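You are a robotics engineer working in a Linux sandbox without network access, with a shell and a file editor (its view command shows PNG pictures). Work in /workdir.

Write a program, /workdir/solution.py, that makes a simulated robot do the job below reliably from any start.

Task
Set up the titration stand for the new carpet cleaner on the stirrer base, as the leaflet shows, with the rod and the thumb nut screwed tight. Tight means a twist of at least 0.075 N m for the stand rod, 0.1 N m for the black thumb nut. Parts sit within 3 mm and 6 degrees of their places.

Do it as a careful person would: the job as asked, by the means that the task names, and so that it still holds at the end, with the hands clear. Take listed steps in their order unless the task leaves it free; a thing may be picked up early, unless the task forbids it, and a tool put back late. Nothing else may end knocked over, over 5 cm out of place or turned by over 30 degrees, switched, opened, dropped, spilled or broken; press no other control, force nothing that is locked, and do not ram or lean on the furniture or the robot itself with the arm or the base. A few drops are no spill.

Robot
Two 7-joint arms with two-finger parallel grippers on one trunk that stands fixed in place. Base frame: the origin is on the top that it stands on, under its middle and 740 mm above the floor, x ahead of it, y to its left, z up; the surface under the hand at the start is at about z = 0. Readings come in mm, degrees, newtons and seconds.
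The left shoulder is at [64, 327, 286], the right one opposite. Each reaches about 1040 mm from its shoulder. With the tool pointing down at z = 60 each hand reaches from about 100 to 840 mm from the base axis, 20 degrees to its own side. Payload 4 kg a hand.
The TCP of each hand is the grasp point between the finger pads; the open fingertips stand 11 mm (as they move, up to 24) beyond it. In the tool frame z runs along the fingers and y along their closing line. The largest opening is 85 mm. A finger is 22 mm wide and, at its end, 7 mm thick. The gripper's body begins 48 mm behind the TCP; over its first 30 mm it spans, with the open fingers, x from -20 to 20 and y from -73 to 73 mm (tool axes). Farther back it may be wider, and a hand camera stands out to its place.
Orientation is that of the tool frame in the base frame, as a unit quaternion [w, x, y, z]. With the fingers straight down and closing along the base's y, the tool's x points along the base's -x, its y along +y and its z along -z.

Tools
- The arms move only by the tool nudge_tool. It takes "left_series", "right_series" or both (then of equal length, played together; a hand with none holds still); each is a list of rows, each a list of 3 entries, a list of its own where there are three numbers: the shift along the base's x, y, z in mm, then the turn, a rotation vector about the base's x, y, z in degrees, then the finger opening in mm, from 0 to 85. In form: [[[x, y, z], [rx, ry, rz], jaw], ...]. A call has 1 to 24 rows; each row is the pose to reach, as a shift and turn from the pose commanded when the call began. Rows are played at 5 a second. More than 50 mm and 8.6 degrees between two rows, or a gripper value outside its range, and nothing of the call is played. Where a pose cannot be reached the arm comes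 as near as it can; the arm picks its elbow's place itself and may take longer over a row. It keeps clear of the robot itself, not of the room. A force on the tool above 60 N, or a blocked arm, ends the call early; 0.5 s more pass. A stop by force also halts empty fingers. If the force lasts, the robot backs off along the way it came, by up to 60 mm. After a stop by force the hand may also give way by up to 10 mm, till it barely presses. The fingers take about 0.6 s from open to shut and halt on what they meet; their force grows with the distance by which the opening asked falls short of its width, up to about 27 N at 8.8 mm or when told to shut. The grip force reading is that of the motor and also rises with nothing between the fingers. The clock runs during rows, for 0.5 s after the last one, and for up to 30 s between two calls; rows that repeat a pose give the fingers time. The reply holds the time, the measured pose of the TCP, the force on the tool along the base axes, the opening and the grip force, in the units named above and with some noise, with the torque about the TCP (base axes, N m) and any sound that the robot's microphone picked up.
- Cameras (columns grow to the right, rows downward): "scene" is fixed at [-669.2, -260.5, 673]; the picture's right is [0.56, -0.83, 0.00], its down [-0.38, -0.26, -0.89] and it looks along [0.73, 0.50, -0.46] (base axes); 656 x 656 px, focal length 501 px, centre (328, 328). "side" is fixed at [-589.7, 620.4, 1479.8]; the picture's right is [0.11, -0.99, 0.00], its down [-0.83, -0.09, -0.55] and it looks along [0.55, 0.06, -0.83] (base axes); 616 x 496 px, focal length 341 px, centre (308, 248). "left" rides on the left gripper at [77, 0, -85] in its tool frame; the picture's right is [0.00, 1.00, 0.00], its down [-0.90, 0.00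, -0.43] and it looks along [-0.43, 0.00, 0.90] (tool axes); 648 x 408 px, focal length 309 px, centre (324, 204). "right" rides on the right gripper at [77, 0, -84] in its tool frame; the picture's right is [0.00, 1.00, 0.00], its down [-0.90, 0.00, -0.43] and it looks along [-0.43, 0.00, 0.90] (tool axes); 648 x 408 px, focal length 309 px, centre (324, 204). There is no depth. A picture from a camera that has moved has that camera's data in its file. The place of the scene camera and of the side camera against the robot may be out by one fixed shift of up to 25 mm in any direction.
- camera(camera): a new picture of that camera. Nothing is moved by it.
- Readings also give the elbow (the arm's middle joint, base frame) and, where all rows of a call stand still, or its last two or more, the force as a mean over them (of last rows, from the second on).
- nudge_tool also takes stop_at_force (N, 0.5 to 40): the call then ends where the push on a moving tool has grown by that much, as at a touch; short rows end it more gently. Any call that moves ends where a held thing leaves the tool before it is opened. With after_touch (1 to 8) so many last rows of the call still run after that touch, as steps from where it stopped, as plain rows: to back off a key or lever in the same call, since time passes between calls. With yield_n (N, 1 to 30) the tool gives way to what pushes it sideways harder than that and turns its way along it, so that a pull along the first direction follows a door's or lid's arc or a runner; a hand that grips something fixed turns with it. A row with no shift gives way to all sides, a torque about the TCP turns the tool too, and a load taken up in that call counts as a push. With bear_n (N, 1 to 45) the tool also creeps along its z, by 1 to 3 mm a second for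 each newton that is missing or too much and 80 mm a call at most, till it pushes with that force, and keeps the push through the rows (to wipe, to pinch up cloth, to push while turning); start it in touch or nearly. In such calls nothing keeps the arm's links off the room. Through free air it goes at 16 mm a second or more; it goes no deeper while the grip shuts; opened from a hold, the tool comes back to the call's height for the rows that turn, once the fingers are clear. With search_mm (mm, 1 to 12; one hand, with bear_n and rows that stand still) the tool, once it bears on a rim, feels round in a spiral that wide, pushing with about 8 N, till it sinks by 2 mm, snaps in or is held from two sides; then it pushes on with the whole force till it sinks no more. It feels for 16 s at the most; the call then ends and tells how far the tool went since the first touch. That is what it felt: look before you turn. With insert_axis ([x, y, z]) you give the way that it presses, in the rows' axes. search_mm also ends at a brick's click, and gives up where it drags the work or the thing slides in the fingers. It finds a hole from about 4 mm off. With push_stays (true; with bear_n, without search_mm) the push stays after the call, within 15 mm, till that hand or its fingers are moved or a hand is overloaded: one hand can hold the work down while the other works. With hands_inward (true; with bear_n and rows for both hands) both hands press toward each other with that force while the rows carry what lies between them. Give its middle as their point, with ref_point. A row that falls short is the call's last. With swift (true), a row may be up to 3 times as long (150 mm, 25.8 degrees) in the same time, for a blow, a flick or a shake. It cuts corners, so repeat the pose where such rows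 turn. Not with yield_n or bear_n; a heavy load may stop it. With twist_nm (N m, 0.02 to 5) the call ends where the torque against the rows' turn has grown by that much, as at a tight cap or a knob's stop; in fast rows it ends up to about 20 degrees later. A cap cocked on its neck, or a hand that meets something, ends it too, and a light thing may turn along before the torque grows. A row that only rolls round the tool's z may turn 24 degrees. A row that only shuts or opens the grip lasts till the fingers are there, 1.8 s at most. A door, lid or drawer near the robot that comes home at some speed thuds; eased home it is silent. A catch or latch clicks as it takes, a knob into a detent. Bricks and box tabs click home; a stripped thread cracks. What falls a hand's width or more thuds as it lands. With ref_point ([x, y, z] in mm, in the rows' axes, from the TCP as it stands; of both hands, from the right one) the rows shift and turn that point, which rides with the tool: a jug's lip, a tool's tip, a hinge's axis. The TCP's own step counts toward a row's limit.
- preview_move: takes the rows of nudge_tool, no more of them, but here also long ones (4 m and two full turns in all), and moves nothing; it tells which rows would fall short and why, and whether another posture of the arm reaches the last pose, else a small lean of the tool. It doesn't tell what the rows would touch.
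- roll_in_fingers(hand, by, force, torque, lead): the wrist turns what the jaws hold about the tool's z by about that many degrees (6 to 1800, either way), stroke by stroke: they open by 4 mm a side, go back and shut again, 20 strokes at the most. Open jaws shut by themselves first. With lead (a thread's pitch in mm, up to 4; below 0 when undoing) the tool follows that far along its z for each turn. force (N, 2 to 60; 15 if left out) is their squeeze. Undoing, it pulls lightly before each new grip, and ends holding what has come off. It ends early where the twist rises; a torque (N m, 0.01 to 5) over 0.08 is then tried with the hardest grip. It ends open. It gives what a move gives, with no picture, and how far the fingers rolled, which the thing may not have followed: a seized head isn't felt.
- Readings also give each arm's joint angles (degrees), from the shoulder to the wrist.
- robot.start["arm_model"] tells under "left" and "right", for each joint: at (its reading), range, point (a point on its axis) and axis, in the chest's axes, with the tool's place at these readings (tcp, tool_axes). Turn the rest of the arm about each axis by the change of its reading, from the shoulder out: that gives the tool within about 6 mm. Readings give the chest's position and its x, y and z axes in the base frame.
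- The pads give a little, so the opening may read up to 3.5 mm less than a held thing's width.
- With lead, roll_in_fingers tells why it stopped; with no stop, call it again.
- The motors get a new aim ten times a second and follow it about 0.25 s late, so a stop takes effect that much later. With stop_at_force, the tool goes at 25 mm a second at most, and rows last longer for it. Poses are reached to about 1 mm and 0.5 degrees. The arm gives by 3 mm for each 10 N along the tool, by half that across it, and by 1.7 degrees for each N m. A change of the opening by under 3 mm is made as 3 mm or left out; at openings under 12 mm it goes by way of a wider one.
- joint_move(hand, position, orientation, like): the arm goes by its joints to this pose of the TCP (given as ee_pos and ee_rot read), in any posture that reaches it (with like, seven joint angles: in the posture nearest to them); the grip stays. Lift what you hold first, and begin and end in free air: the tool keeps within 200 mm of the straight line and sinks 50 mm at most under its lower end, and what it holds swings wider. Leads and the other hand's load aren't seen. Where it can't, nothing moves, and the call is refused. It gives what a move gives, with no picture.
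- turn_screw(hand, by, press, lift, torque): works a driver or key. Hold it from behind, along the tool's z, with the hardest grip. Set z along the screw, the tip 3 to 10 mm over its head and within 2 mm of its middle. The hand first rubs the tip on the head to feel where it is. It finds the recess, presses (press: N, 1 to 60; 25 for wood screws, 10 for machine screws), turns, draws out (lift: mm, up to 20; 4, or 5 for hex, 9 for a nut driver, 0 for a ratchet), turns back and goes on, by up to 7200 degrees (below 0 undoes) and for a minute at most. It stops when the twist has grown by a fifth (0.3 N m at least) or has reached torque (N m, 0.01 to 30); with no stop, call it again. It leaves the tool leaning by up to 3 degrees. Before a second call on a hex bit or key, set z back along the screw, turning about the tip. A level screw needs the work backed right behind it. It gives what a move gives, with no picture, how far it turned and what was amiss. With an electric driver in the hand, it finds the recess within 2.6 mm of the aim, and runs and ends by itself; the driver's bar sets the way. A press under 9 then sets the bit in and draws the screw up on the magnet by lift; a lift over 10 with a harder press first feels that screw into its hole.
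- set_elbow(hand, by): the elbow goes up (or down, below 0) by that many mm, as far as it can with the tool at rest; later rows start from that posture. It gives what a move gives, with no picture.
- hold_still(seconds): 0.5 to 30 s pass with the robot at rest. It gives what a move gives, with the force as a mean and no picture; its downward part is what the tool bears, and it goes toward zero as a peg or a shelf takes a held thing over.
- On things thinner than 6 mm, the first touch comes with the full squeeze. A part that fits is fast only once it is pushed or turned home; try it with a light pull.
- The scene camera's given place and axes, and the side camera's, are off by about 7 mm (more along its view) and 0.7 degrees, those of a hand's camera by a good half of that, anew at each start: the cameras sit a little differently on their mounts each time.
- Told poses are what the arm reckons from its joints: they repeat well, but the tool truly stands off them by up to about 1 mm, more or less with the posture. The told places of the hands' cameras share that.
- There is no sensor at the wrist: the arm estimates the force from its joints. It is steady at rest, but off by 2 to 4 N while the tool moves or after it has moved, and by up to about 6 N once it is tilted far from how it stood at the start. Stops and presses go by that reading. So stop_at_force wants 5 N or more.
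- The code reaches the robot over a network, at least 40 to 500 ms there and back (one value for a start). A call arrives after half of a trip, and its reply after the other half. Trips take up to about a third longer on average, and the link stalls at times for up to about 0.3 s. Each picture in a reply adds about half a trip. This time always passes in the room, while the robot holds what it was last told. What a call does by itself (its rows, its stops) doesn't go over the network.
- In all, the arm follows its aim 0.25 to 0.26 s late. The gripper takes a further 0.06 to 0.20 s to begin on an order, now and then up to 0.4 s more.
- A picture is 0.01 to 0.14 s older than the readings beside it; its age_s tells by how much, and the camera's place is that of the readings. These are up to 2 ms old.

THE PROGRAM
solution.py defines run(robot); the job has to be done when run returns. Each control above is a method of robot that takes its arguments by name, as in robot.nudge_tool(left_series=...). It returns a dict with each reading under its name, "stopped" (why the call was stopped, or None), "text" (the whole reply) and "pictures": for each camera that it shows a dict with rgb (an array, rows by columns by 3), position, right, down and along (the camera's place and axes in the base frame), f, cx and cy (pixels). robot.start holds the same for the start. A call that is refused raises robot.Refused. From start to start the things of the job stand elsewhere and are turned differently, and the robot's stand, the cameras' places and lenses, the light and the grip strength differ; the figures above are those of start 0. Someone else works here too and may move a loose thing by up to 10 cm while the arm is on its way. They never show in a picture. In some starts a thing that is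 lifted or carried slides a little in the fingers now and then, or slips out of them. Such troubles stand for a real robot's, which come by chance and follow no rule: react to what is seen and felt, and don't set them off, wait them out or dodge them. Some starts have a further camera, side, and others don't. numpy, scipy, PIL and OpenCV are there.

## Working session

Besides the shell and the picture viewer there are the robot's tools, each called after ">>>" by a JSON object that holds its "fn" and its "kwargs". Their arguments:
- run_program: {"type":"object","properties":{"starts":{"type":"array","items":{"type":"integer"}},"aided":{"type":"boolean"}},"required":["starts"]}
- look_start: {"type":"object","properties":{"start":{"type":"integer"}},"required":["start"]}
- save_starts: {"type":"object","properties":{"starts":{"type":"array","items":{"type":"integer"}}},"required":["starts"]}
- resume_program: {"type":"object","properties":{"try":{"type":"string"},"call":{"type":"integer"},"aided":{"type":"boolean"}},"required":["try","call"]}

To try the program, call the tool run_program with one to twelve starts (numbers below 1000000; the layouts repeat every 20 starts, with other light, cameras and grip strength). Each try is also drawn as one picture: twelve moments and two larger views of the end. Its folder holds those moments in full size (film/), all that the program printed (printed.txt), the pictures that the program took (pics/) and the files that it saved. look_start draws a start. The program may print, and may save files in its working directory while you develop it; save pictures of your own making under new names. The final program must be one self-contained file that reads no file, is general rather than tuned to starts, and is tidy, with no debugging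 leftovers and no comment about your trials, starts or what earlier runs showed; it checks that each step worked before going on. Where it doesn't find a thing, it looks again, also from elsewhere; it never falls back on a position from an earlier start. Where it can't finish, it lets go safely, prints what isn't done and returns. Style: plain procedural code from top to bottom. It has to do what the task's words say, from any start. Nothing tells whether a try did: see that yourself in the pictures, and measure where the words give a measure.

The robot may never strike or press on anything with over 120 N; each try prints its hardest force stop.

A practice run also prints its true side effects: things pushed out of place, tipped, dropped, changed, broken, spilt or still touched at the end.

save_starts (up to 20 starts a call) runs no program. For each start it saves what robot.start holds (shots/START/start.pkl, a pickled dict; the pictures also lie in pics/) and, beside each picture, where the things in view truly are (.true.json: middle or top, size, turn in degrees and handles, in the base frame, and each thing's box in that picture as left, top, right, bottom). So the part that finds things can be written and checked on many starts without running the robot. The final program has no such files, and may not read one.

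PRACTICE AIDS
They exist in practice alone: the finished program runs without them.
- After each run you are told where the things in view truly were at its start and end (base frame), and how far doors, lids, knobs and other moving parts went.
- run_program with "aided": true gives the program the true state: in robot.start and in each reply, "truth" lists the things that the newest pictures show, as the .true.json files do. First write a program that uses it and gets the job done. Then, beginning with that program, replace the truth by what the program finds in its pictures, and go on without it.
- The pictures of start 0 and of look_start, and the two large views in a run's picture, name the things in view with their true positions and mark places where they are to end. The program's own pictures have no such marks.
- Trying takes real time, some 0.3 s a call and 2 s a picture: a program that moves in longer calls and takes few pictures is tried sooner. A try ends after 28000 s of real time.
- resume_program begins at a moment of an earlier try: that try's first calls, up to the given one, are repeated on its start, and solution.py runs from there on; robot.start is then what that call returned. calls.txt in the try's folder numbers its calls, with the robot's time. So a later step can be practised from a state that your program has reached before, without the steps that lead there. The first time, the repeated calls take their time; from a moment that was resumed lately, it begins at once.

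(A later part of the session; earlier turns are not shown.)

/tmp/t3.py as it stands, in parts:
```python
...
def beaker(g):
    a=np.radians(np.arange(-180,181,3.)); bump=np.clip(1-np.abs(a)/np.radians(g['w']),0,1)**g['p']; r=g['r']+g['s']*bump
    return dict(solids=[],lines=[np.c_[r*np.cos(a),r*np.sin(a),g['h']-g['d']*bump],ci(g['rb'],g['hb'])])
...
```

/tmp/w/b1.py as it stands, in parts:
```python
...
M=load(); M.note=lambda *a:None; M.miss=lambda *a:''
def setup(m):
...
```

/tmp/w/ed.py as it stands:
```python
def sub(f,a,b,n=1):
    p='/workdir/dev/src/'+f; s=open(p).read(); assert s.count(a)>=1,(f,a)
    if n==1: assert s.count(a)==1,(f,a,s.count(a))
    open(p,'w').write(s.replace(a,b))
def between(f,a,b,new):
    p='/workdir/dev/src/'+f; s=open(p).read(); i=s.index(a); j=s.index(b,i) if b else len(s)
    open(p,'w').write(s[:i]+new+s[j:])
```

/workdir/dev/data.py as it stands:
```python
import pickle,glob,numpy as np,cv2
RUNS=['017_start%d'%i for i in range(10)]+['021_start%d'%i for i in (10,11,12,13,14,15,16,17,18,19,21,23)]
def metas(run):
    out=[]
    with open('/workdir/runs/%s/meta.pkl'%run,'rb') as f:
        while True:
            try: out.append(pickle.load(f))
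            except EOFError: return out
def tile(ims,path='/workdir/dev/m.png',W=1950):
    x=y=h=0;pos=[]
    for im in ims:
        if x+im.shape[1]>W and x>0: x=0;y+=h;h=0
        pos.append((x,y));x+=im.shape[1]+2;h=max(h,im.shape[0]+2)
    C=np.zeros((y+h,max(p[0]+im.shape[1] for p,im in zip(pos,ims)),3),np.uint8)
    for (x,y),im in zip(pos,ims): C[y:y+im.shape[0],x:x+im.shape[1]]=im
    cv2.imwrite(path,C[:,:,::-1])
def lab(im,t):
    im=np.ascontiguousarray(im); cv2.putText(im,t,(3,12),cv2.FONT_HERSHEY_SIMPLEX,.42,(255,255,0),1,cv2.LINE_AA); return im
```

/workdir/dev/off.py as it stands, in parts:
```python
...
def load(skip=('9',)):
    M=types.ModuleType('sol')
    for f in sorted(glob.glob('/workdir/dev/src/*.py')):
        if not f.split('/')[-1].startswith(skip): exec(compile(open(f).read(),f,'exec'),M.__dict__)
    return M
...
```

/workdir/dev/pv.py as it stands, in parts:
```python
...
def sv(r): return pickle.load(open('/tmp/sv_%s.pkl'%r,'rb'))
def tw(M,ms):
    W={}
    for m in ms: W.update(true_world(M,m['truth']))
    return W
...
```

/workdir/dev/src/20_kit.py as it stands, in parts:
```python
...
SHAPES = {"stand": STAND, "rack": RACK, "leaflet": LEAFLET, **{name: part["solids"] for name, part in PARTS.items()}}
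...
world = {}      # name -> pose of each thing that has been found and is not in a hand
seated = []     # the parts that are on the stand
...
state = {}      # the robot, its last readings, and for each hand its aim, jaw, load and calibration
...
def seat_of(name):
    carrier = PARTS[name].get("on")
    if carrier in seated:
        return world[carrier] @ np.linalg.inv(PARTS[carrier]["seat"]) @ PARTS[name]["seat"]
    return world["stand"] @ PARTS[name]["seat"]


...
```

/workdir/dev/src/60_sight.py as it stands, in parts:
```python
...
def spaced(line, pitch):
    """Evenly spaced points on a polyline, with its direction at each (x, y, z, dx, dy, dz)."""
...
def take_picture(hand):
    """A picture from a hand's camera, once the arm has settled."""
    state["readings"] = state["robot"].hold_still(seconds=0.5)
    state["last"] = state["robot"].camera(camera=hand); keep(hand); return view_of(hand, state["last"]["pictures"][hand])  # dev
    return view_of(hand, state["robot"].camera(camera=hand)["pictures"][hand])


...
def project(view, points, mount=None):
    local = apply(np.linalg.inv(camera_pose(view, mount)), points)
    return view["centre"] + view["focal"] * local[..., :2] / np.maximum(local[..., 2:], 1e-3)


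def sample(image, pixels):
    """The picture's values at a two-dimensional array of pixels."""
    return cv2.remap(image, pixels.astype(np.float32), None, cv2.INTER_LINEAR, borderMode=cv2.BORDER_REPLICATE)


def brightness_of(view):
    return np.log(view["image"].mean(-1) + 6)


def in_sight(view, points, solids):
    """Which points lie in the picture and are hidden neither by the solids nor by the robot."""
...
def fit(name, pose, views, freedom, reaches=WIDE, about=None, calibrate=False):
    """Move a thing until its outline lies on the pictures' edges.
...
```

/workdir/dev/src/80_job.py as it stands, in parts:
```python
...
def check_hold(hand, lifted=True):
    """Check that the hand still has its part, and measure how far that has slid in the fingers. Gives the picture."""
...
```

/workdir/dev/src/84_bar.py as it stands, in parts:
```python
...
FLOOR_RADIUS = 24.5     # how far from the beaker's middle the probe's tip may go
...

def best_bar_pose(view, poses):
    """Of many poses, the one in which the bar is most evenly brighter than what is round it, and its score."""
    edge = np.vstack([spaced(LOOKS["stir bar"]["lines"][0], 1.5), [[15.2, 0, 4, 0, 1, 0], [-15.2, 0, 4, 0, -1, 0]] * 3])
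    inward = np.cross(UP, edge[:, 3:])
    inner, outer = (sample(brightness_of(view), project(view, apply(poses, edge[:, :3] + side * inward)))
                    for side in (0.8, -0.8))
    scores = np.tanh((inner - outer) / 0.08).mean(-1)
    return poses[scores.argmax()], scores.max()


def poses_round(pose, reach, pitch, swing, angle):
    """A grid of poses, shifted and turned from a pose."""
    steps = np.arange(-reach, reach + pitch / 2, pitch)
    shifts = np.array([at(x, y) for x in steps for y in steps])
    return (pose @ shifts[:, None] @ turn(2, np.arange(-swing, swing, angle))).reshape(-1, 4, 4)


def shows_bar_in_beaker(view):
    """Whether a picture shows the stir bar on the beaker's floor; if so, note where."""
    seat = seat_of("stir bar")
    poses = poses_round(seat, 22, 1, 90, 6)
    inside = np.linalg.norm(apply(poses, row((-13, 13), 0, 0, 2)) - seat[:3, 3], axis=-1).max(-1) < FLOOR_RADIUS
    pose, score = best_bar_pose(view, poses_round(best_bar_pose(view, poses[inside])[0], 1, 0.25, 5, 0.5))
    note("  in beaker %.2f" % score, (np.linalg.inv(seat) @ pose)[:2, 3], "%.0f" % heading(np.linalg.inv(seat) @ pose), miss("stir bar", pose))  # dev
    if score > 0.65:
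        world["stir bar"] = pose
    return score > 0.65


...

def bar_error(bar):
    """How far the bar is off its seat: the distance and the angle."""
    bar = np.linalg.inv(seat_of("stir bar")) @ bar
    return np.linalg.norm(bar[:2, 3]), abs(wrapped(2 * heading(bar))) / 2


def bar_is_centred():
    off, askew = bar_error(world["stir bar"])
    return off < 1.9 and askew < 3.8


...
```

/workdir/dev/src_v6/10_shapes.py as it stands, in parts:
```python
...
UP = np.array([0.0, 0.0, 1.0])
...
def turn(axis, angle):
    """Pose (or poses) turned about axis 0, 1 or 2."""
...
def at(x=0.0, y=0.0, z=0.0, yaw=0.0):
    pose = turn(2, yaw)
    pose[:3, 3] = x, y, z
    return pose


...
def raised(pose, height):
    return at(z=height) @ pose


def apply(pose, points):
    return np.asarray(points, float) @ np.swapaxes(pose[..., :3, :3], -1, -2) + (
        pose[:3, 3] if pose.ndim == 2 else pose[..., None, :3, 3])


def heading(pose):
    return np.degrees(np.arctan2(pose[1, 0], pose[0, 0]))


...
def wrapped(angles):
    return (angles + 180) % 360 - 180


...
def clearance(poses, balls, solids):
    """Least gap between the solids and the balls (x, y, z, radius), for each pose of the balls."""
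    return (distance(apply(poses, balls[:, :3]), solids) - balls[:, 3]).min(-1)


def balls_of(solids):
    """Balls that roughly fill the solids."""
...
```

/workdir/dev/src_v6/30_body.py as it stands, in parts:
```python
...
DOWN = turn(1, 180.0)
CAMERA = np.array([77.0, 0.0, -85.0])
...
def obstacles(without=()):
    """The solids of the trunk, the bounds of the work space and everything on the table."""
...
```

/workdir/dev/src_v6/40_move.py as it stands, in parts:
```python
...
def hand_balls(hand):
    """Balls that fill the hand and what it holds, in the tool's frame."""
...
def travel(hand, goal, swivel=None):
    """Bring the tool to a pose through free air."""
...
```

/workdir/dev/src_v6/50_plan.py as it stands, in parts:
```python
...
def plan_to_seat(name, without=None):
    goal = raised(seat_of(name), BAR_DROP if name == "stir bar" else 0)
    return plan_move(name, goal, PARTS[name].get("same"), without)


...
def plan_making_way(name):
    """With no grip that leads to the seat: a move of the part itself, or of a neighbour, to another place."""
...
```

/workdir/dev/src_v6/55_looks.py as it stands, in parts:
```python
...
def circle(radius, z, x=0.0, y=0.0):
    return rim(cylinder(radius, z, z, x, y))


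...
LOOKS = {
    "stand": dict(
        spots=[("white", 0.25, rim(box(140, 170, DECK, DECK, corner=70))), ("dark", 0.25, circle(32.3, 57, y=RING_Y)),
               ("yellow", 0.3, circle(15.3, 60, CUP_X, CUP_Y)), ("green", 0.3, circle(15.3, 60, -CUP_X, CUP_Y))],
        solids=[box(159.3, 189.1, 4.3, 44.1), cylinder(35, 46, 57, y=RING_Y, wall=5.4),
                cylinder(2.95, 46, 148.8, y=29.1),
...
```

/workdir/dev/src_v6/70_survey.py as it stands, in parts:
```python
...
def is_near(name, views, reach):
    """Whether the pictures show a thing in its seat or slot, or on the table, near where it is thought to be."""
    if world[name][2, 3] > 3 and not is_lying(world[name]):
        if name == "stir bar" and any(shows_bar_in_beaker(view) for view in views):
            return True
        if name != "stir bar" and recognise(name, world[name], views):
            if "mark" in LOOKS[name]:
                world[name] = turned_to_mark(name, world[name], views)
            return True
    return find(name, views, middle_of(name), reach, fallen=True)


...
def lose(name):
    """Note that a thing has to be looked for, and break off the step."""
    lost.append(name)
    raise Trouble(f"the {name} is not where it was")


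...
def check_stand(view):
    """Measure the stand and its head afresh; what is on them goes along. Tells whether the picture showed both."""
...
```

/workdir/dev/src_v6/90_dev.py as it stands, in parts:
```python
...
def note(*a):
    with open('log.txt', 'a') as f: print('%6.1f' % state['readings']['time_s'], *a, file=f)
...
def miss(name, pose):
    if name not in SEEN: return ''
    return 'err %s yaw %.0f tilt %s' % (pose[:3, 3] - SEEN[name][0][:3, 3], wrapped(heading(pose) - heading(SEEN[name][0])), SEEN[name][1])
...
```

View /workdir/dev/m.png

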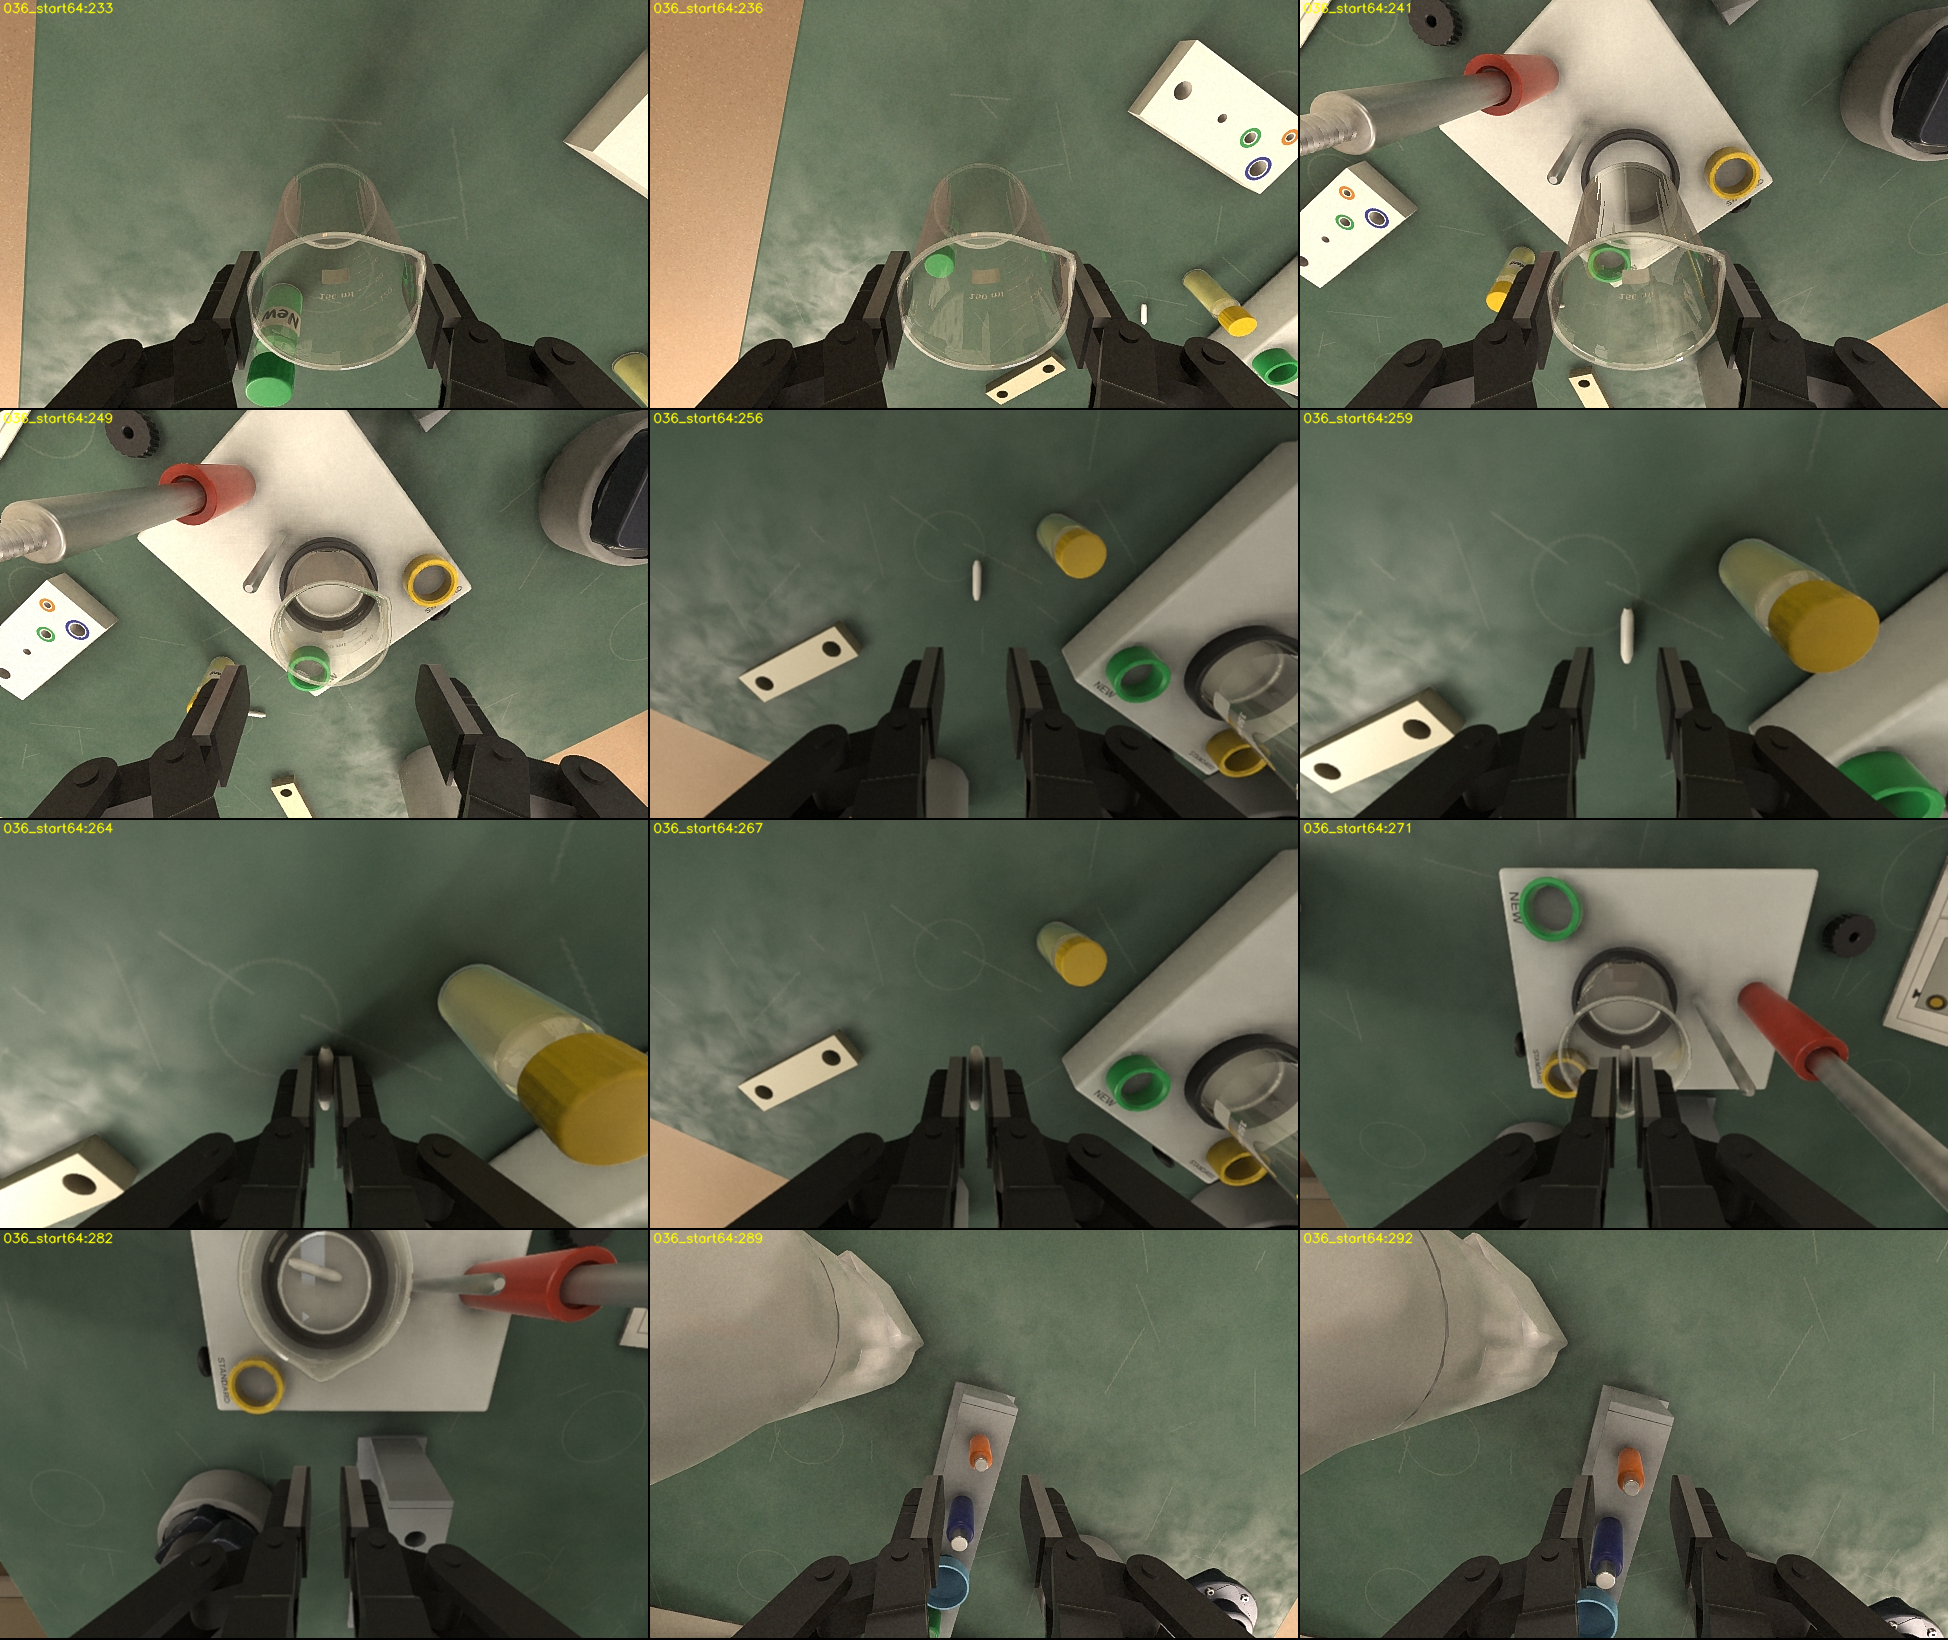

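```bash
cd /workdir; cat > /tmp/w/e4.py <<'EOF'
from b1 import *
import glob,json
ims=[]
for f in sorted(glob.glob('/workdir/runs/036_start64/pics/*.png'),key=lambda f:int(f.split('/')[-1].split('_')[0])):
    n=int(f.split('/')[-1].split('_')[0])
    if not 280<n<700: continue
    j=json.load(open(f[:-3]+'json'))
    if n==282: print(j)
    j=j.get('camera',j)
    p=np.array(j['position'])
    if np.hypot(p[0]-212,p[1]-78)>30 and np.hypot(p[0]-353.5,p[1]-219.3)>30: continue
    c=np.array([212,78,53.]) if np.hypot(p[0]-212,p[1]-78)<30 else np.array([353.5,219.3,53])
    l=np.array([j['right'],j['down'],j['along']])@(c-p); u,v=(l[:2]/l[2]*j['f']+[j['cx'],j['cy']]).astype(int)
    im=cv2.imread(f)[:,:,::-1][max(0,v-45):v+45,u-45:u+45]
    ims.append(lab(cv2.resize(im,None,fx=4,fy=4,interpolation=cv2.INTER_CUBIC),str(n)+' roll %.1f h %.0f'%(np.degrees(np.arctan2(j['right'][1],j['right'][0])),p[2])))
print(len(ims)); tile(ims[-10:],W=1850)
EOF
cd /tmp/w; python3 e4.py
```

```text
{'position': [213.5, 77.8, 247.9], 'right': [0.7055, -0.7087, 0.0017], 'down': [-0.6408, -0.6368, 0.4287], 'along': [-0.3028, -0.3036, -0.9034], 'f': 308.9, 'cx': 324.0, 'cy': 204.0, 'age_s': 0.122}
13
```

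View /workdir/dev/m.png

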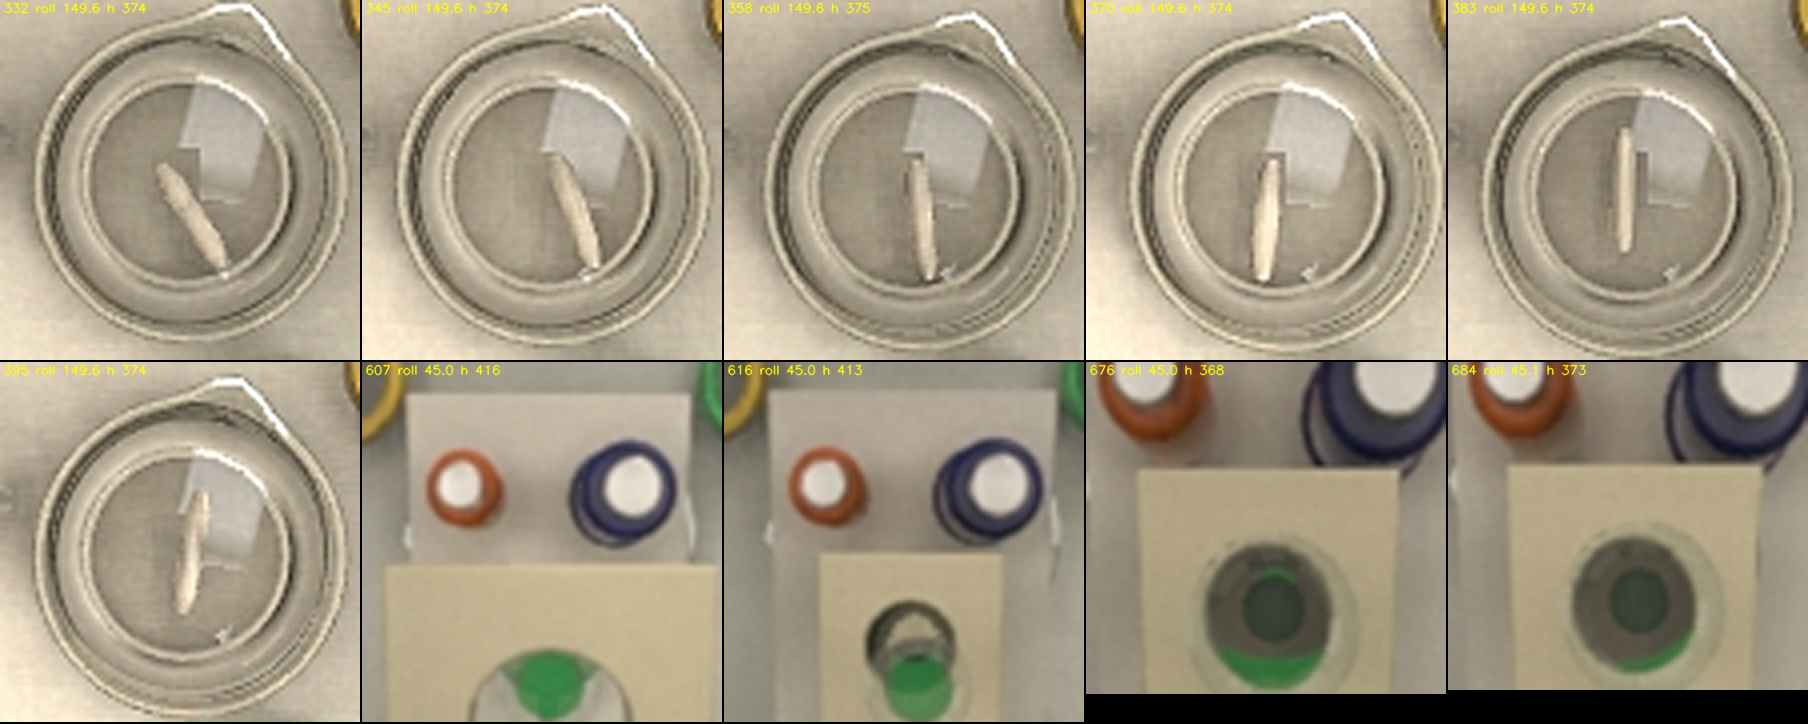

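```bash
cd /tmp/w; cat > e5.py <<'EOF'
from b1 import *
import pickle,glob,os
out=[]
for r in sorted(os.listdir('/workdir/runs')):
    if r[:3]<'026' or not os.path.exists('/workdir/runs/%s/meta.pkl'%r): continue
    for m in metas(r):
        if (m['tag'].startswith('look_into') or m['caller']=='look_into_beaker') and any(t['name']=='large stir bar' for t in m['truth'] or []):
            m['run']=r; out.append(m)
print(len(out)); pickle.dump(out,open('bars2.pkl','wb'))
EOF
python3 e5.py; cat > e6.py <<'EOF'
from b1 import *
import pickle
ds=pickle.load(open('bars2.pkl','rb'))
edge = np.vstack([M.spaced(M.LOOKS["stir bar"]["lines"][0], 1.5), [[15.2, 0, 4, 0, 1, 0], [-15.2, 0, 4, 0, -1, 0]] * 3])
inward=np.cross(M.UP,edge[:,3:])
def best(v,poses,side,sc):
    br=M.brightness_of(v)
    i,o=(M.sample(br,M.project(v,M.apply(poses,edge[:,:3]+s*inward))) for s in (side,-side))
    s=np.tanh((i-o)/sc).mean(-1); return poses[s.argmax()]
V=[(0.8,0.08),(0.8,0.15),(0.8,0.3),(0.8,1.0),(1.2,0.15),(1.2,0.3),(1.2,1.0),(0.4,0.1),(0.4,0.3)]
R=[]
for m in ds:
    v=setup(m); t=[t for t in m['truth'] if t['name']=='large stir bar'][0]
    M.check_stand(v)
    if not M.shows_bar_in_beaker(v): continue
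    p=M.world['stir bar']; P=M.poses_round(p,1,0.25,6,0.5)
    row=[]
    for q in [p]+[best(v,P,*a) for a in V]+[M.fit('stir bar',p,[v],(2,2,0,0,0,6),M.NARROW)[0]]:
        row.append([M.wrapped(2*(M.heading(q)-t['yaw']))/2,*(q[:2,3]-t['centre'][:2])])
    R.append(row)
R=np.array(R); print(R.shape); pickle.dump(R,open('R6.pkl','wb'))
for k,n in enumerate(['now']+V+['fit']):
    e=R[:,k]; print(n,'yaw std %.2f p95 %.2f p99 %.2f max %.2f'%(e[:,0].std(),*np.percentile(np.abs(e[:,0]),[95,99,100])),'pos rms %.2f max %.2f'%(np.sqrt((e[:,1:]**2).sum(1).mean()),np.linalg.norm(e[:,1:],axis=1).max()))
EOF
time python3 e6.py
```

```text
77
(76, 11, 3)
now yaw std 1.22 p95 2.90 p99 4.10 max 4.46 pos rms 3.00 max 18.12
(0.8, 0.08) yaw std 1.22 p95 2.90 p99 4.10 max 4.46 pos rms 3.00 max 18.12
(0.8, 0.15) yaw std 1.09 p95 2.31 p99 4.10 max 4.46 pos rms 3.01 max 18.12
(0.8, 0.3) yaw std 1.23 p95 2.02 p99 5.90 max 5.98 pos rms 3.05 max 18.70
(0.8, 1.0) yaw std 1.22 p95 1.91 p99 5.90 max 5.98 pos rms 3.09 max 18.70
(1.2, 0.15) yaw std 1.19 p95 2.62 p99 4.10 max 4.46 pos rms 3.00 max 18.10
(1.2, 0.3) yaw std 1.15 p95 1.61 p99 4.77 max 5.98 pos rms 3.06 max 18.70
(1.2, 1.0) yaw std 1.17 p95 1.91 p99 5.21 max 5.98 pos rms 3.10 max 18.70
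(0.4, 0.1) yaw std 1.20 p95 2.02 p99 4.83 max 5.87 pos rms 3.03 max 18.13
(0.4, 0.3) yaw std 1.17 p95 2.02 p99 4.81 max 5.87 pos rms 3.03 max 18.38
fit yaw std 1.24 p95 2.81 p99 4.84 max 5.30 pos rms 3.01 max 18.12
real	0m24.582s
user	0m23.709s
sys	0m1.395s
```

```bash
cd /tmp/w; cat > e7.py <<'EOF'
from b1 import *
import pickle
ds=pickle.load(open('bars2.pkl','rb')); ims=[]
for m in ds:
    v=setup(m); t=[t for t in m['truth'] if t['name']=='large stir bar'][0]
    M.check_stand(v)
    ok=M.shows_bar_in_beaker(v)
    p=M.world['stir bar']; e=M.wrapped(2*(M.heading(p)-t['yaw']))/2; d=p[:2,3]-t['centre'][:2]
    if not ok or abs(e)>2.2 or np.linalg.norm(d)>2:
        print(m['run'],m['t'],m['tag'],m['caller'],ok,'%.1f'%e,d,t)
        c=M.project(v,M.seat_of('stir bar')[:3,3]); x,y=int(c[0]),int(c[1])
        im=cv2.resize(m['pic']['rgb'][max(0,y-45):y+45,x-45:x+45],None,fx=4,fy=4,interpolation=cv2.INTER_CUBIC)
        for q in M.project(v,M.apply(p,M.LOOKS['stir bar']['lines'][0])): cv2.circle(im,(int((q[0]-x+45.5)*4),int((q[1]-max(0,y-45)+.5)*4)),1,(255,0,0),-1)
        ims.append(lab(im,m['run']+' %.0f'%m['t']))
tile(ims,W=1850)
EOF
python3 e7.py; cd /workdir/runs; grep -c "in beaker" 0[23]*/log.txt | awk -F: '{s+=$2} END {print s}'
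```

```text
028_start24 580.1 look_into_beaker: put True -2.5 [-1.23 -0.33] {'name': 'large stir bar', 'centre': [214.0, 77.0, 53.0], 'size': [29.0, 8.0, 8.0], 'yaw': 45.0, 'tilt': 0, 'foot_top_z': [49.0, 57.0]}
028_start32 660.7 look_into_beaker: put True 4.0 [ 13.01 -12.61] {'name': 'large stir bar', 'centre': [354.0, 219.0, 53.0], 'size': [29.0, 8.0, 8.0], 'yaw': 45.0, 'tilt': 0, 'foot_top_z': [49.0, 57.0]}
028_start33 619.9 look_into_beaker: put True 3.0 [-0.15  1.29] {'name': 'large stir bar', 'centre': [294.0, -97.0, 53.0], 'size': [29.0, 8.0, 8.0], 'yaw': -90.0, 'tilt': 0, 'foot_top_z': [49.0, 57.0]}
029_start32 869.0 look_into_beaker: put True 4.5 [15.45 -7.62] {'name': 'large stir bar', 'centre': [355.0, 218.0, 53.0], 'size': [29.0, 8.0, 8.0], 'yaw': 45.0, 'tilt': 0, 'foot_top_z': [49.0, 57.0]}
031_start37 593.2 look_into_beaker: put False 0.1 [-1.26 -0.98] {'name': 'large stir bar', 'centre': [213.0, 79.0, 53.0], 'size': [29.0, 8.0, 8.0], 'yaw': 45.0, 'tilt': 0, 'foot_top_z': [49.0, 57.0]}
031_start56 593.7 check_hold:temperature probe look_into_beaker True 2.8 [0.9  0.94] {'name': 'large stir bar', 'centre': [205.0, 85.0, 53.0], 'size': [29.0, 8.0, 8.0], 'yaw': 44.0, 'tilt': 135, 'foot_top_z': [47.0, 59.0]}
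031_start56 647.0 check_hold:temperature probe look_into_beaker True 3.4 [1.27 0.09] {'name': 'large stir bar', 'centre': [211.0, 78.0, 53.0], 'size': [29.0, 8.0, 8.0], 'yaw': 43.0, 'tilt': 135, 'foot_top_z': [47.0, 59.0]}
251
```

View /workdir/dev/m.png

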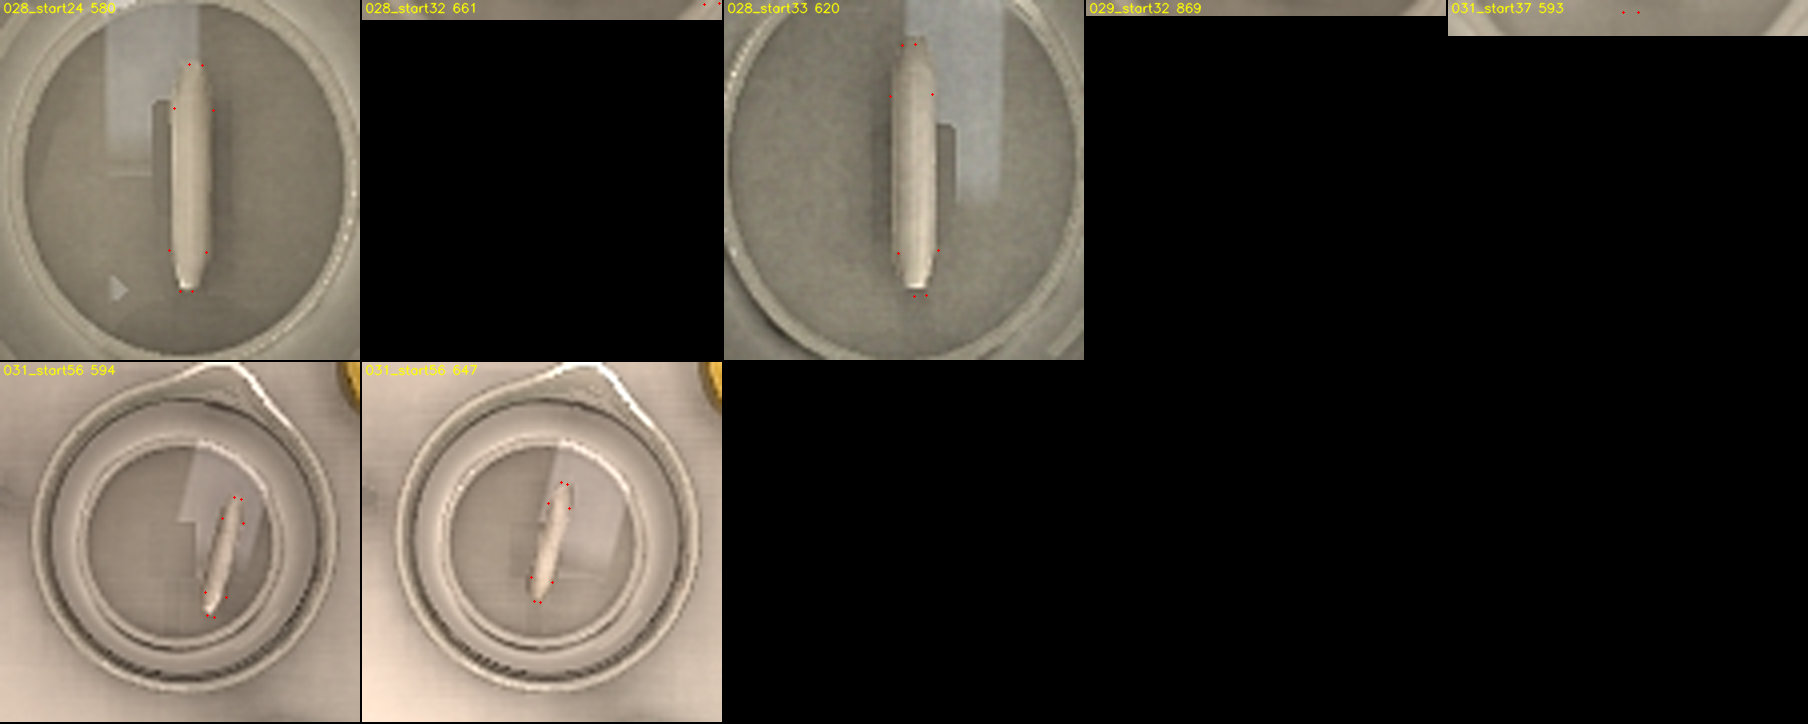

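```bash
cd /tmp/w; cat > p3.py <<'EOF'
from ed import *
between('84_bar.py','def best_bar_pose','def poses_round','''def best_bar_pose(views, poses, margin, contrast):
    """Of many poses, the one in which the bar is most evenly brighter than what is round it, and its score."""
    edge = np.vstack([spaced(LOOKS["stir bar"]["lines"][0], 1.5), [[15.2, 0, 4, 0, 1, 0], [-15.2, 0, 4, 0, -1, 0]] * 3])
    sides = [apply(poses, edge[:, :3] + side * np.cross(UP, edge[:, 3:])) for side in (margin, -margin)]
    scores = 0
    for view in views:
        inner, outer = (sample(brightness_of(view), project(view, points)) for points in sides)
        scores = scores + np.tanh((inner - outer) / contrast).mean(-1) / len(views)
    return poses[scores.argmax()], scores.max()


''')
between('84_bar.py','def shows_bar_in_beaker','def bar_error','''def shows_bar_in_beaker(views):
    """Whether the pictures, taken together, show the stir bar on the beaker's floor; if so, note where."""
    seat = seat_of("stir bar")
    views = [view for view in views if in_sight(view, apply(seat, circle(15, 4)), []).all()]
    if not views:
        return False
    poses = poses_round(seat, 22, 1, 90, 6)
    inside = np.linalg.norm(apply(poses, row((-13, 13), 0, 0, 2)) - seat[:3, 3], axis=-1).max(-1) < FLOOR_RADIUS
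    pose = best_bar_pose(views, poses[inside], 0.8, 0.08)[0]
    pose, score = best_bar_pose(views, poses_round(pose, 1, 0.25, 5, 0.5), 0.8, 0.08)
    note("  in beaker", len(views), "%.2f" % score, (np.linalg.inv(seat) @ pose)[:2, 3], "%.1f" % heading(np.linalg.inv(seat) @ pose), miss("stir bar", pose))  # dev
    if score < 0.7 - 0.05 * len(views):
        return False
    world["stir bar"] = best_bar_pose(views, poses_round(pose, 1, 0.25, 5, 0.5), 1.2, 0.3)[0]
    note("  refined", (np.linalg.inv(seat) @ world["stir bar"])[:2, 3], "%.1f" % heading(np.linalg.inv(seat) @ world["stir bar"]), miss("stir bar", world["stir bar"]))  # dev
    return True


def look_into_beaker(hand):
    """Find the stir bar from over the beaker. Reflections can mislead: it counts as centred only from all sides."""
    x, y, _ = state[hand]["aim"][:3, 1]
    upright = at(z=state[hand]["aim"][2, 3], yaw=np.degrees(np.arctan2(-x, y))) @ DOWN
    views, seen = [], False
    for aside in ((0, 0), (24, 0), (-12, 21), (-12, -21)):
        pose = at(*(seat_of("stir bar")[:3, 3] - apply(upright, CAMERA))[:2] + aside) @ upright
        while clearance(pose, hand_balls(hand), obstacles()) < 12:
            pose = raised(pose, 10)
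        travel(hand, pose)
        views.append(check_hold(hand) if state[hand]["load"] else take_picture(hand))
        check_stand(views[-1])
        seen = shows_bar_in_beaker(views)
        if seen and not bar_is_centred():
            break
    if not seen:
        lose("stir bar")


''')
sub('84_bar.py','askew < 3.8','askew < 3.4')
sub('70_survey.py','any(shows_bar_in_beaker(view) for view in views)','any(shows_bar_in_beaker([view]) for view in views)')
EOF
python3 p3.py; cat > e8.py <<'EOF'
from b1 import *
import pickle
ds=pickle.load(open('bars2.pkl','rb')); R=[]
for m in ds:
    v=setup(m); t=[t for t in m['truth'] if t['name']=='large stir bar'][0]
    M.check_stand(v)
    ok=M.shows_bar_in_beaker([v])
    p=M.world['stir bar']; e=M.wrapped(2*(M.heading(p)-t['yaw']))/2; d=p[:2,3]-t['centre'][:2]
    if not ok: print(m['run'],m['t'],'not seen', M.project(v,M.seat_of('stir bar')[:3,3])); continue
    R.append([e,*d])
R=np.array(R); print(len(R),R.std(0),np.abs(R).max(0),np.sort(np.abs(R[:,0]))[-6:],np.sort(np.linalg.norm(R[:,1:],axis=1))[-6:])
EOF
python3 e8.py
```

```text
028_start32 660.7 not seen [325.98 -40.55]
029_start32 869.0 not seen [322.28 -41.33]
031_start37 593.2 not seen [322.43 -36.72]
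031_start37 595.7 not seen [293.19  -1.52]
73 [0.87 0.6  0.55] [4.37 1.58 1.3 ] [1.46 1.51 1.51 1.53 1.88 4.37] [1.41 1.44 1.44 1.47 1.51 1.62]
```

```bash
cd /tmp/w; cat > p4.py <<'EOF'
from ed import *
sub('84_bar.py','''    upright = at(z=state[hand]["aim"][2, 3], yaw=np.degrees(np.arctan2(-x, y))) @ DOWN
''','''    facing = at(z=state[hand]["aim"][2, 3], yaw=np.degrees(np.arctan2(-x, y))) @ turn(1, 10.0) @ DOWN
''')
sub('84_bar.py','apply(upright, CAMERA))[:2] + aside) @ upright','apply(facing, CAMERA))[:2] + aside) @ facing')
EOF
python3 p4.py; cat /tmp/t9.py; cd /workdir/runs; grep -h -B1 -A4 "TROUBLE.*not where" 0[23]*/log.txt | grep -E "recognise" | awk '{print}' | grep -E "err \[ *-?[0-9]{2}|[0-9] +-?[0-9]{2}\.[0-9] +-?[0-9]" | cut -c1-100 | head -50
```

```text
import sys; sys.path.insert(0,'/workdir/dev')
from pv import *
M=load(); M.note=print
for r in RUNS[:20][int(sys.argv[1])::2]:
    setup(M); M.seated.clear(); M.world.update(tw(M,sv(r))); o=[]; t=time.time()
    for n in M.PARTS:
        p=M.plan_to_seat(n)
        if p is None:
            try:
                mv,q,place=M.plan_making_way(n); M.world[mv]=place@M.turn(2,q['turn']); o.append('[WAY %s %.0f]'%(mv,q['cost'])); p=M.plan_to_seat(n)
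            except M.Trouble: pass
        o.append('%s:%s'%(n.split()[-1][:4],'%s%.0f/%d%s%s'%(p['hand'][0],p['cost'],p['tilt'],'y%d'%p['point'][0] if p['point'][0] else '','n' if p['opening']<M.PARTS[n]['width']+10 else '') if p else 'NONE'))
        M.world[n]=M.seat_of(n); M.seated.append(n)
    print(r[9:],*o,'%.0fs'%(time.time()-t),flush=True)
 470.3     recognise beaker 0.05 err [ 63.3 -27.7   0. ] yaw 2 tilt 0
 473.1     recognise beaker nan err [-179.8 -104.8   45. ] yaw -116 tilt 0
 547.6     recognise electrode head 0.08 err [-45.9 -36.8   0. ] yaw 0 tilt 0
 555.1     recognise electrode head nan err [-348.9 -324.   126. ] yaw 63 tilt 0
 582.3     recognise stir bar 0.00 err [42.3 63.3  0. ] yaw -180 tilt 0
 825.6     recognise burette arm 0.06 err [ 52.9 -76.7   0. ] yaw -3 tilt 0
 575.3     recognise beaker 0.04 err [-45.7  76.8   0. ] yaw 5 tilt 0
 421.1     recognise stand rod 0.46 err [-10.2  91.1   8.7] yaw -91 tilt 90
 591.3     recognise stand rod 0.45 err [-10.6  90.    8. ] yaw 89 tilt 90
 676.7     recognise stand rod 0.43 err [-8.7 90.8  8.3] yaw -92 tilt 90
 844.9     recognise stand rod 0.49 err [-9.7 90.5  8. ] yaw 89 tilt 90
 929.2     recognise stand rod 0.45 err [-8.3 91.1  8.1] yaw -92 tilt 90
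1013.6     recognise stand rod 0.43 err [-9.4 91.2  8.9] yaw -92 tilt 90
1098.0     recognise stand rod 0.45 err [-9.8 90.8  8.1] yaw -91 tilt 90
1182.7     recognise stand rod 0.49 err [-9.4 90.9  8. ] yaw 89 tilt 90
 662.4     recognise electrode head 0.03 err [ -7.4 -98.3   0. ] yaw -11 tilt 0
 899.3     recognise electrode head 0.06 err [-53.5  14.8   0. ] yaw 3 tilt 0
1520.1     recognise burette 0.65 err [-70.5  33.3  24.2] yaw -4 tilt 93
 599.8     recognise stir bar 0.05 err [-61.5  -9.9   0. ] yaw -7 tilt 0
 827.0     recognise beaker 0.18 err [10.7 -9.6  0. ] yaw -6 tilt 0
```

```bash
cd /workdir/runs; for f in 02[6-9]*/log.txt 03*/log.txt; do grep -H "TROUBLE" $f | sed 's/log.txt://' | cut -c1-150; done | grep -v "^029\|^03[2345]" | head -80; for f in 036*/printed.txt; do echo "$f: $(cat $f | sort | uniq -c | tr '\n' '|' | cut -c1-400)"; done
```

```text
027_start0/ 802.5 TROUBLE burette arm the left hand did not get where it was sent
027_start19/ 515.4 TROUBLE beaker the beaker is not where it was
027_start19/ 719.5 TROUBLE electrode head the electrode head does not go down
027_start8/ 582.3 TROUBLE stir bar the stir bar is not where it was
027_start8/ 681.5 TROUBLE stir bar no grip on the stir bar was found
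027_start8/ 681.5 TROUBLE stir bar no grip on the stir bar was found
027_start8/ 681.5 TROUBLE stir bar no grip on the stir bar was found
027_start8/ 681.5 TROUBLE stir bar no grip on the stir bar was found
027_start8/ 681.5 TROUBLE stir bar no grip on the stir bar was found
027_start8/ 681.5 TROUBLE stir bar no grip on the stir bar was found
027_start8/ 681.5 TROUBLE stir bar no grip on the stir bar was found
027_start8/ 681.5 TROUBLE stir bar no grip on the stir bar was found
027_start8/ 681.5 TROUBLE stir bar no grip on the stir bar was found
028_start22/ 550.5 TROUBLE long red spacer the long red spacer is not where it was
028_start26/ 572.1 TROUBLE beaker the beaker is not where it was
028_start27/ 825.6 TROUBLE burette arm the burette arm is not where it was
028_start28/ 603.0 TROUBLE beaker the beaker is not where it was
028_start28/ 869.5 TROUBLE beaker not found: beaker
028_start28/1142.0 TROUBLE beaker not found: beaker
028_start28/1422.4 TROUBLE beaker not found: beaker
028_start28/1701.2 TROUBLE beaker not found: beaker
028_start28/1983.3 TROUBLE beaker not found: beaker
028_start28/2262.6 TROUBLE beaker not found: beaker
028_start28/2538.7 TROUBLE beaker not found: beaker
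028_start28/2811.2 TROUBLE beaker not found: beaker
028_start28/3083.0 TROUBLE beaker not found: beaker
028_start30/ 575.3 TROUBLE beaker the beaker is not where it was
028_start30/ 693.7 TROUBLE beaker the beaker is not where it was
028_start34/ 743.2 TROUBLE stir bar the left hand did not get where it was sent
028_start34/ 893.1 TROUBLE temperature probe no grip on the temperature probe was found
028_start34/ 893.1 TROUBLE temperature probe no grip on the temperature probe was found
028_start34/ 893.1 TROUBLE temperature probe no grip on the temperature probe was found
028_start34/ 893.1 TROUBLE temperature probe no grip on the temperature probe was found
028_start34/ 893.1 TROUBLE temperature probe no grip on the temperature probe was found
028_start34/ 893.1 TROUBLE temperature probe no grip on the temperature probe was found
028_start34/ 893.1 TROUBLE temperature probe no grip on the temperature probe was found
028_start34/ 893.1 TROUBLE temperature probe no grip on the temperature probe was found
028_start34/ 893.1 TROUBLE temperature probe no grip on the temperature probe was found
028_start34/ 893.1 TROUBLE temperature probe no grip on the temperature probe was found
028_start39/1482.5 TROUBLE green vial the green vial is not where it was
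028_start39/1557.0 TROUBLE green vial the green vial was not found
028_start39/1630.3 TROUBLE green vial the green vial was not found
028_start39/1704.6 TROUBLE green vial the green vial was not found
028_start39/1777.8 TROUBLE green vial the green vial was not found
028_start39/1851.5 TROUBLE green vial the green vial was not found
028_start39/1924.7 TROUBLE green vial the green vial was not found
028_start39/1997.9 TROUBLE green vial the green vial was not found
028_start39/2070.9 TROUBLE green vial the green vial was not found
028_start39/2144.6 TROUBLE green vial the green vial was not found
031_start37/ 711.1 TROUBLE temperature probe the left hand did not get where it was sent
031_start42/ 511.7 TROUBLE long red spacer the long red spacer is not where it was
031_start46/ 662.4 TROUBLE electrode head the electrode head is not where it was
031_start56/ 942.7 TROUBLE burette arm the left hand did not get where it was sent
031_start59/ 983.8 TROUBLE electrode head the electrode head does not go down
037_start60/ 599.8 TROUBLE stir bar the stir bar is not where it was
037_start60/ 859.8 TROUBLE electrode head stopped in row 6 (left hand): the held thing left the tool; the commanded pose is now the measured one
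037_start60/1273.9 TROUBLE burette arm stopped in row 4 (left hand): the held thing left the tool; the commanded pose is now the measured one
037_start64/ 469.9 TROUBLE long red spacer stopped in row 4 (right hand): the held thing left the tool; the commanded pose is now the measured one
037_start64/ 944.5 TROUBLE short black spacer stopped (left hand): the held thing left the tool; the commanded pose is now the measured one
037_start70/ 778.6 TROUBLE beaker the beaker does not go down
037_start70/ 827.0 TROUBLE beaker the beaker is not where it was
037_start70/1167.8 TROUBLE beaker the beaker does not go down
037_start70/1224.7 TROUBLE beaker the beaker has shifted
037_start70/1763.7 TROUBLE burette arm stopped (right hand): the held thing left the tool; the commanded pose is now the measured one
037_start70/1764.8 TROUBLE burette arm the right hand did not get where it was sent
036_start60/printed.txt:       1 Not done: stand rod, long red spacer, beaker, stir bar, electrode head, temperature probe, pH electrode, short black spacer, burette, burette arm, thumb nut, funnel, yellow vial, green vial.|      1 Stopped: the stand rod could not be set up.|     10 stand rod: no grip on the stand rod was found|      1 stand rod: stopped in row 5 (left hand): the held thing left the tool; the commanded po
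036_start61/printed.txt:       1 The titration stand is set up.|
036_start62/printed.txt:       1 The titration stand is set up.|      1 long red spacer: the long red spacer is not where it was|
036_start63/printed.txt:       1 The titration stand is set up.|
036_start64/printed.txt:       1 The titration stand is set up.|      1 thumb nut: the thumb nut is not where it was|
036_start65/printed.txt:       1 The titration stand is set up.|
036_start66/printed.txt:       1 The titration stand is set up.|
036_start67/printed.txt:       1 The titration stand is set up.|
036_start68/printed.txt:       1 Not done: stir bar, electrode head, temperature probe, pH electrode, short black spacer, burette, burette arm, thumb nut, funnel, yellow vial, green vial.|      1 Stopped: the stir bar could not be set up.|     11 stir bar: no grip on the stir bar was found|      1 stir bar: the stir bar is not where it was|
036_start69/printed.txt:       1 The titration stand is set up.|
036_start70/printed.txt:       1 The titration stand is set up.|      1 electrode head: the electrode head does not go down|
036_start71/printed.txt:       1 The titration stand is set up.|
```

```bash
cd /tmp/w; cat /workdir/dev/pv.py; cat > mc.py <<'EOF'
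import sys; sys.path.insert(0,'/workdir/dev')
from pv import *
import pickle
M=load(); M.note=lambda *a:None
rng=np.random.default_rng(int(sys.argv[1])); bad=[]; N=0
for rep in range(int(sys.argv[2])):
  for r in RUNS[:20]:
    setup(M); M.seated.clear(); M.world.update(tw(M,sv(r)))
    for n in M.PARTS:
        if n in M.LOOSE:
            p0=M.world[n]
            for _ in range(100):
                a=rng.uniform(0,360); d=rng.uniform(50,100)
                p=M.at(*M.apply(M.turn(2,a),[d,0,0]))@p0@M.turn(2,rng.uniform(-10,10))
                if M.clearance(p,M.balls_of(M.SHAPES[n]),M.obstacles(without=[n]))>15 and p[0,3]>-100: break
            M.world[n]=p; N+=1
            if M.plan_to_seat(n) is None:
                try: mv,q,place=M.plan_making_way(n); res='way '+mv
                except M.Trouble: res='NONE'; bad.append((r,n,dict(M.world),list(M.seated)))
                print(N,r,n,p[:2,3].round(),res,flush=True)
        M.world[n]=M.seat_of(n); M.seated.append(n)
    pickle.dump(bad,open('mc%s.pkl'%sys.argv[1],'wb'))
print('done',N,len(bad))
EOF
nohup python3 mc.py 0 3 > mc0.txt 2>&1 &
```

```text
# offline perception harness
import sys; sys.path.insert(0,'/workdir/dev')
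from off import *
from data import *
import time
from scipy.spatial.transform import Rotation as Rot
def setup(M):
    M.world.clear(); M.state.clear()
    for h in M.HANDS: M.state[h]=dict(mount=np.zeros(6),shift=np.zeros(3),load=None)
def setreadings(M,m):
    h=m['hand']; x,y,z,w=Rot.from_matrix(m['tool'][:3,:3]).as_quat()
    M.state['readings']={h+'_ee_pos':m['tool'][:3,3],h+'_ee_rot':[w,x,y,z],h+'_opening':m['opening'],**{k+'_joint angles':v for k,v in m['joints'].items()}}
def view(M,m):
    setreadings(M,m); v=M.view_of(m['hand'],m['pic']); v['m']=m; return v
def sv(r): return pickle.load(open('/tmp/sv_%s.pkl'%r,'rb'))
def tw(M,ms):
    W={}
    for m in ms: W.update(true_world(M,m['truth']))
    return W
def err(M,A,B):
    D=np.linalg.inv(B)@A; return np.r_[A[:3,3]-B[:3,3],M.heading(D)]
def draw(M,v,name,pose,s=3,pad=10,t='',gain=None,own=True):
    eye=M.apply(np.linalg.inv(pose),M.camera_pose(v)[:3,3]); P=M.apply(pose,M.outline(name,eye)[:,:3])
    ok=M.in_sight(v,P,M.screens_for(name)+(M.placed(pose,M.LOOKS[name].get('solids',M.SHAPES[name])) if name!='beaker' else []))
    px=M.project(v,P); lo=np.clip(px.min(0)-pad,0,[640,400]).astype(int); hi=np.clip(px.max(0)+pad,lo+8,[648,408]).astype(int)
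    im=v['m']['pic']['rgb'][lo[1]:hi[1],lo[0]:hi[0]]
    if gain: im=np.clip(im*(gain/np.percentile(im,98)),0,255).astype(np.uint8)
    im=cv2.resize(im,None,fx=s,fy=s,interpolation=cv2.INTER_CUBIC)
    for p in (px[ok]-lo+.5)*s-.5: cv2.circle(im,(int(round(p[0]*8)),int(round(p[1]*8))),6,(255,0,255),-1,cv2.LINE_AA,3)
    return lab(im,t)
```

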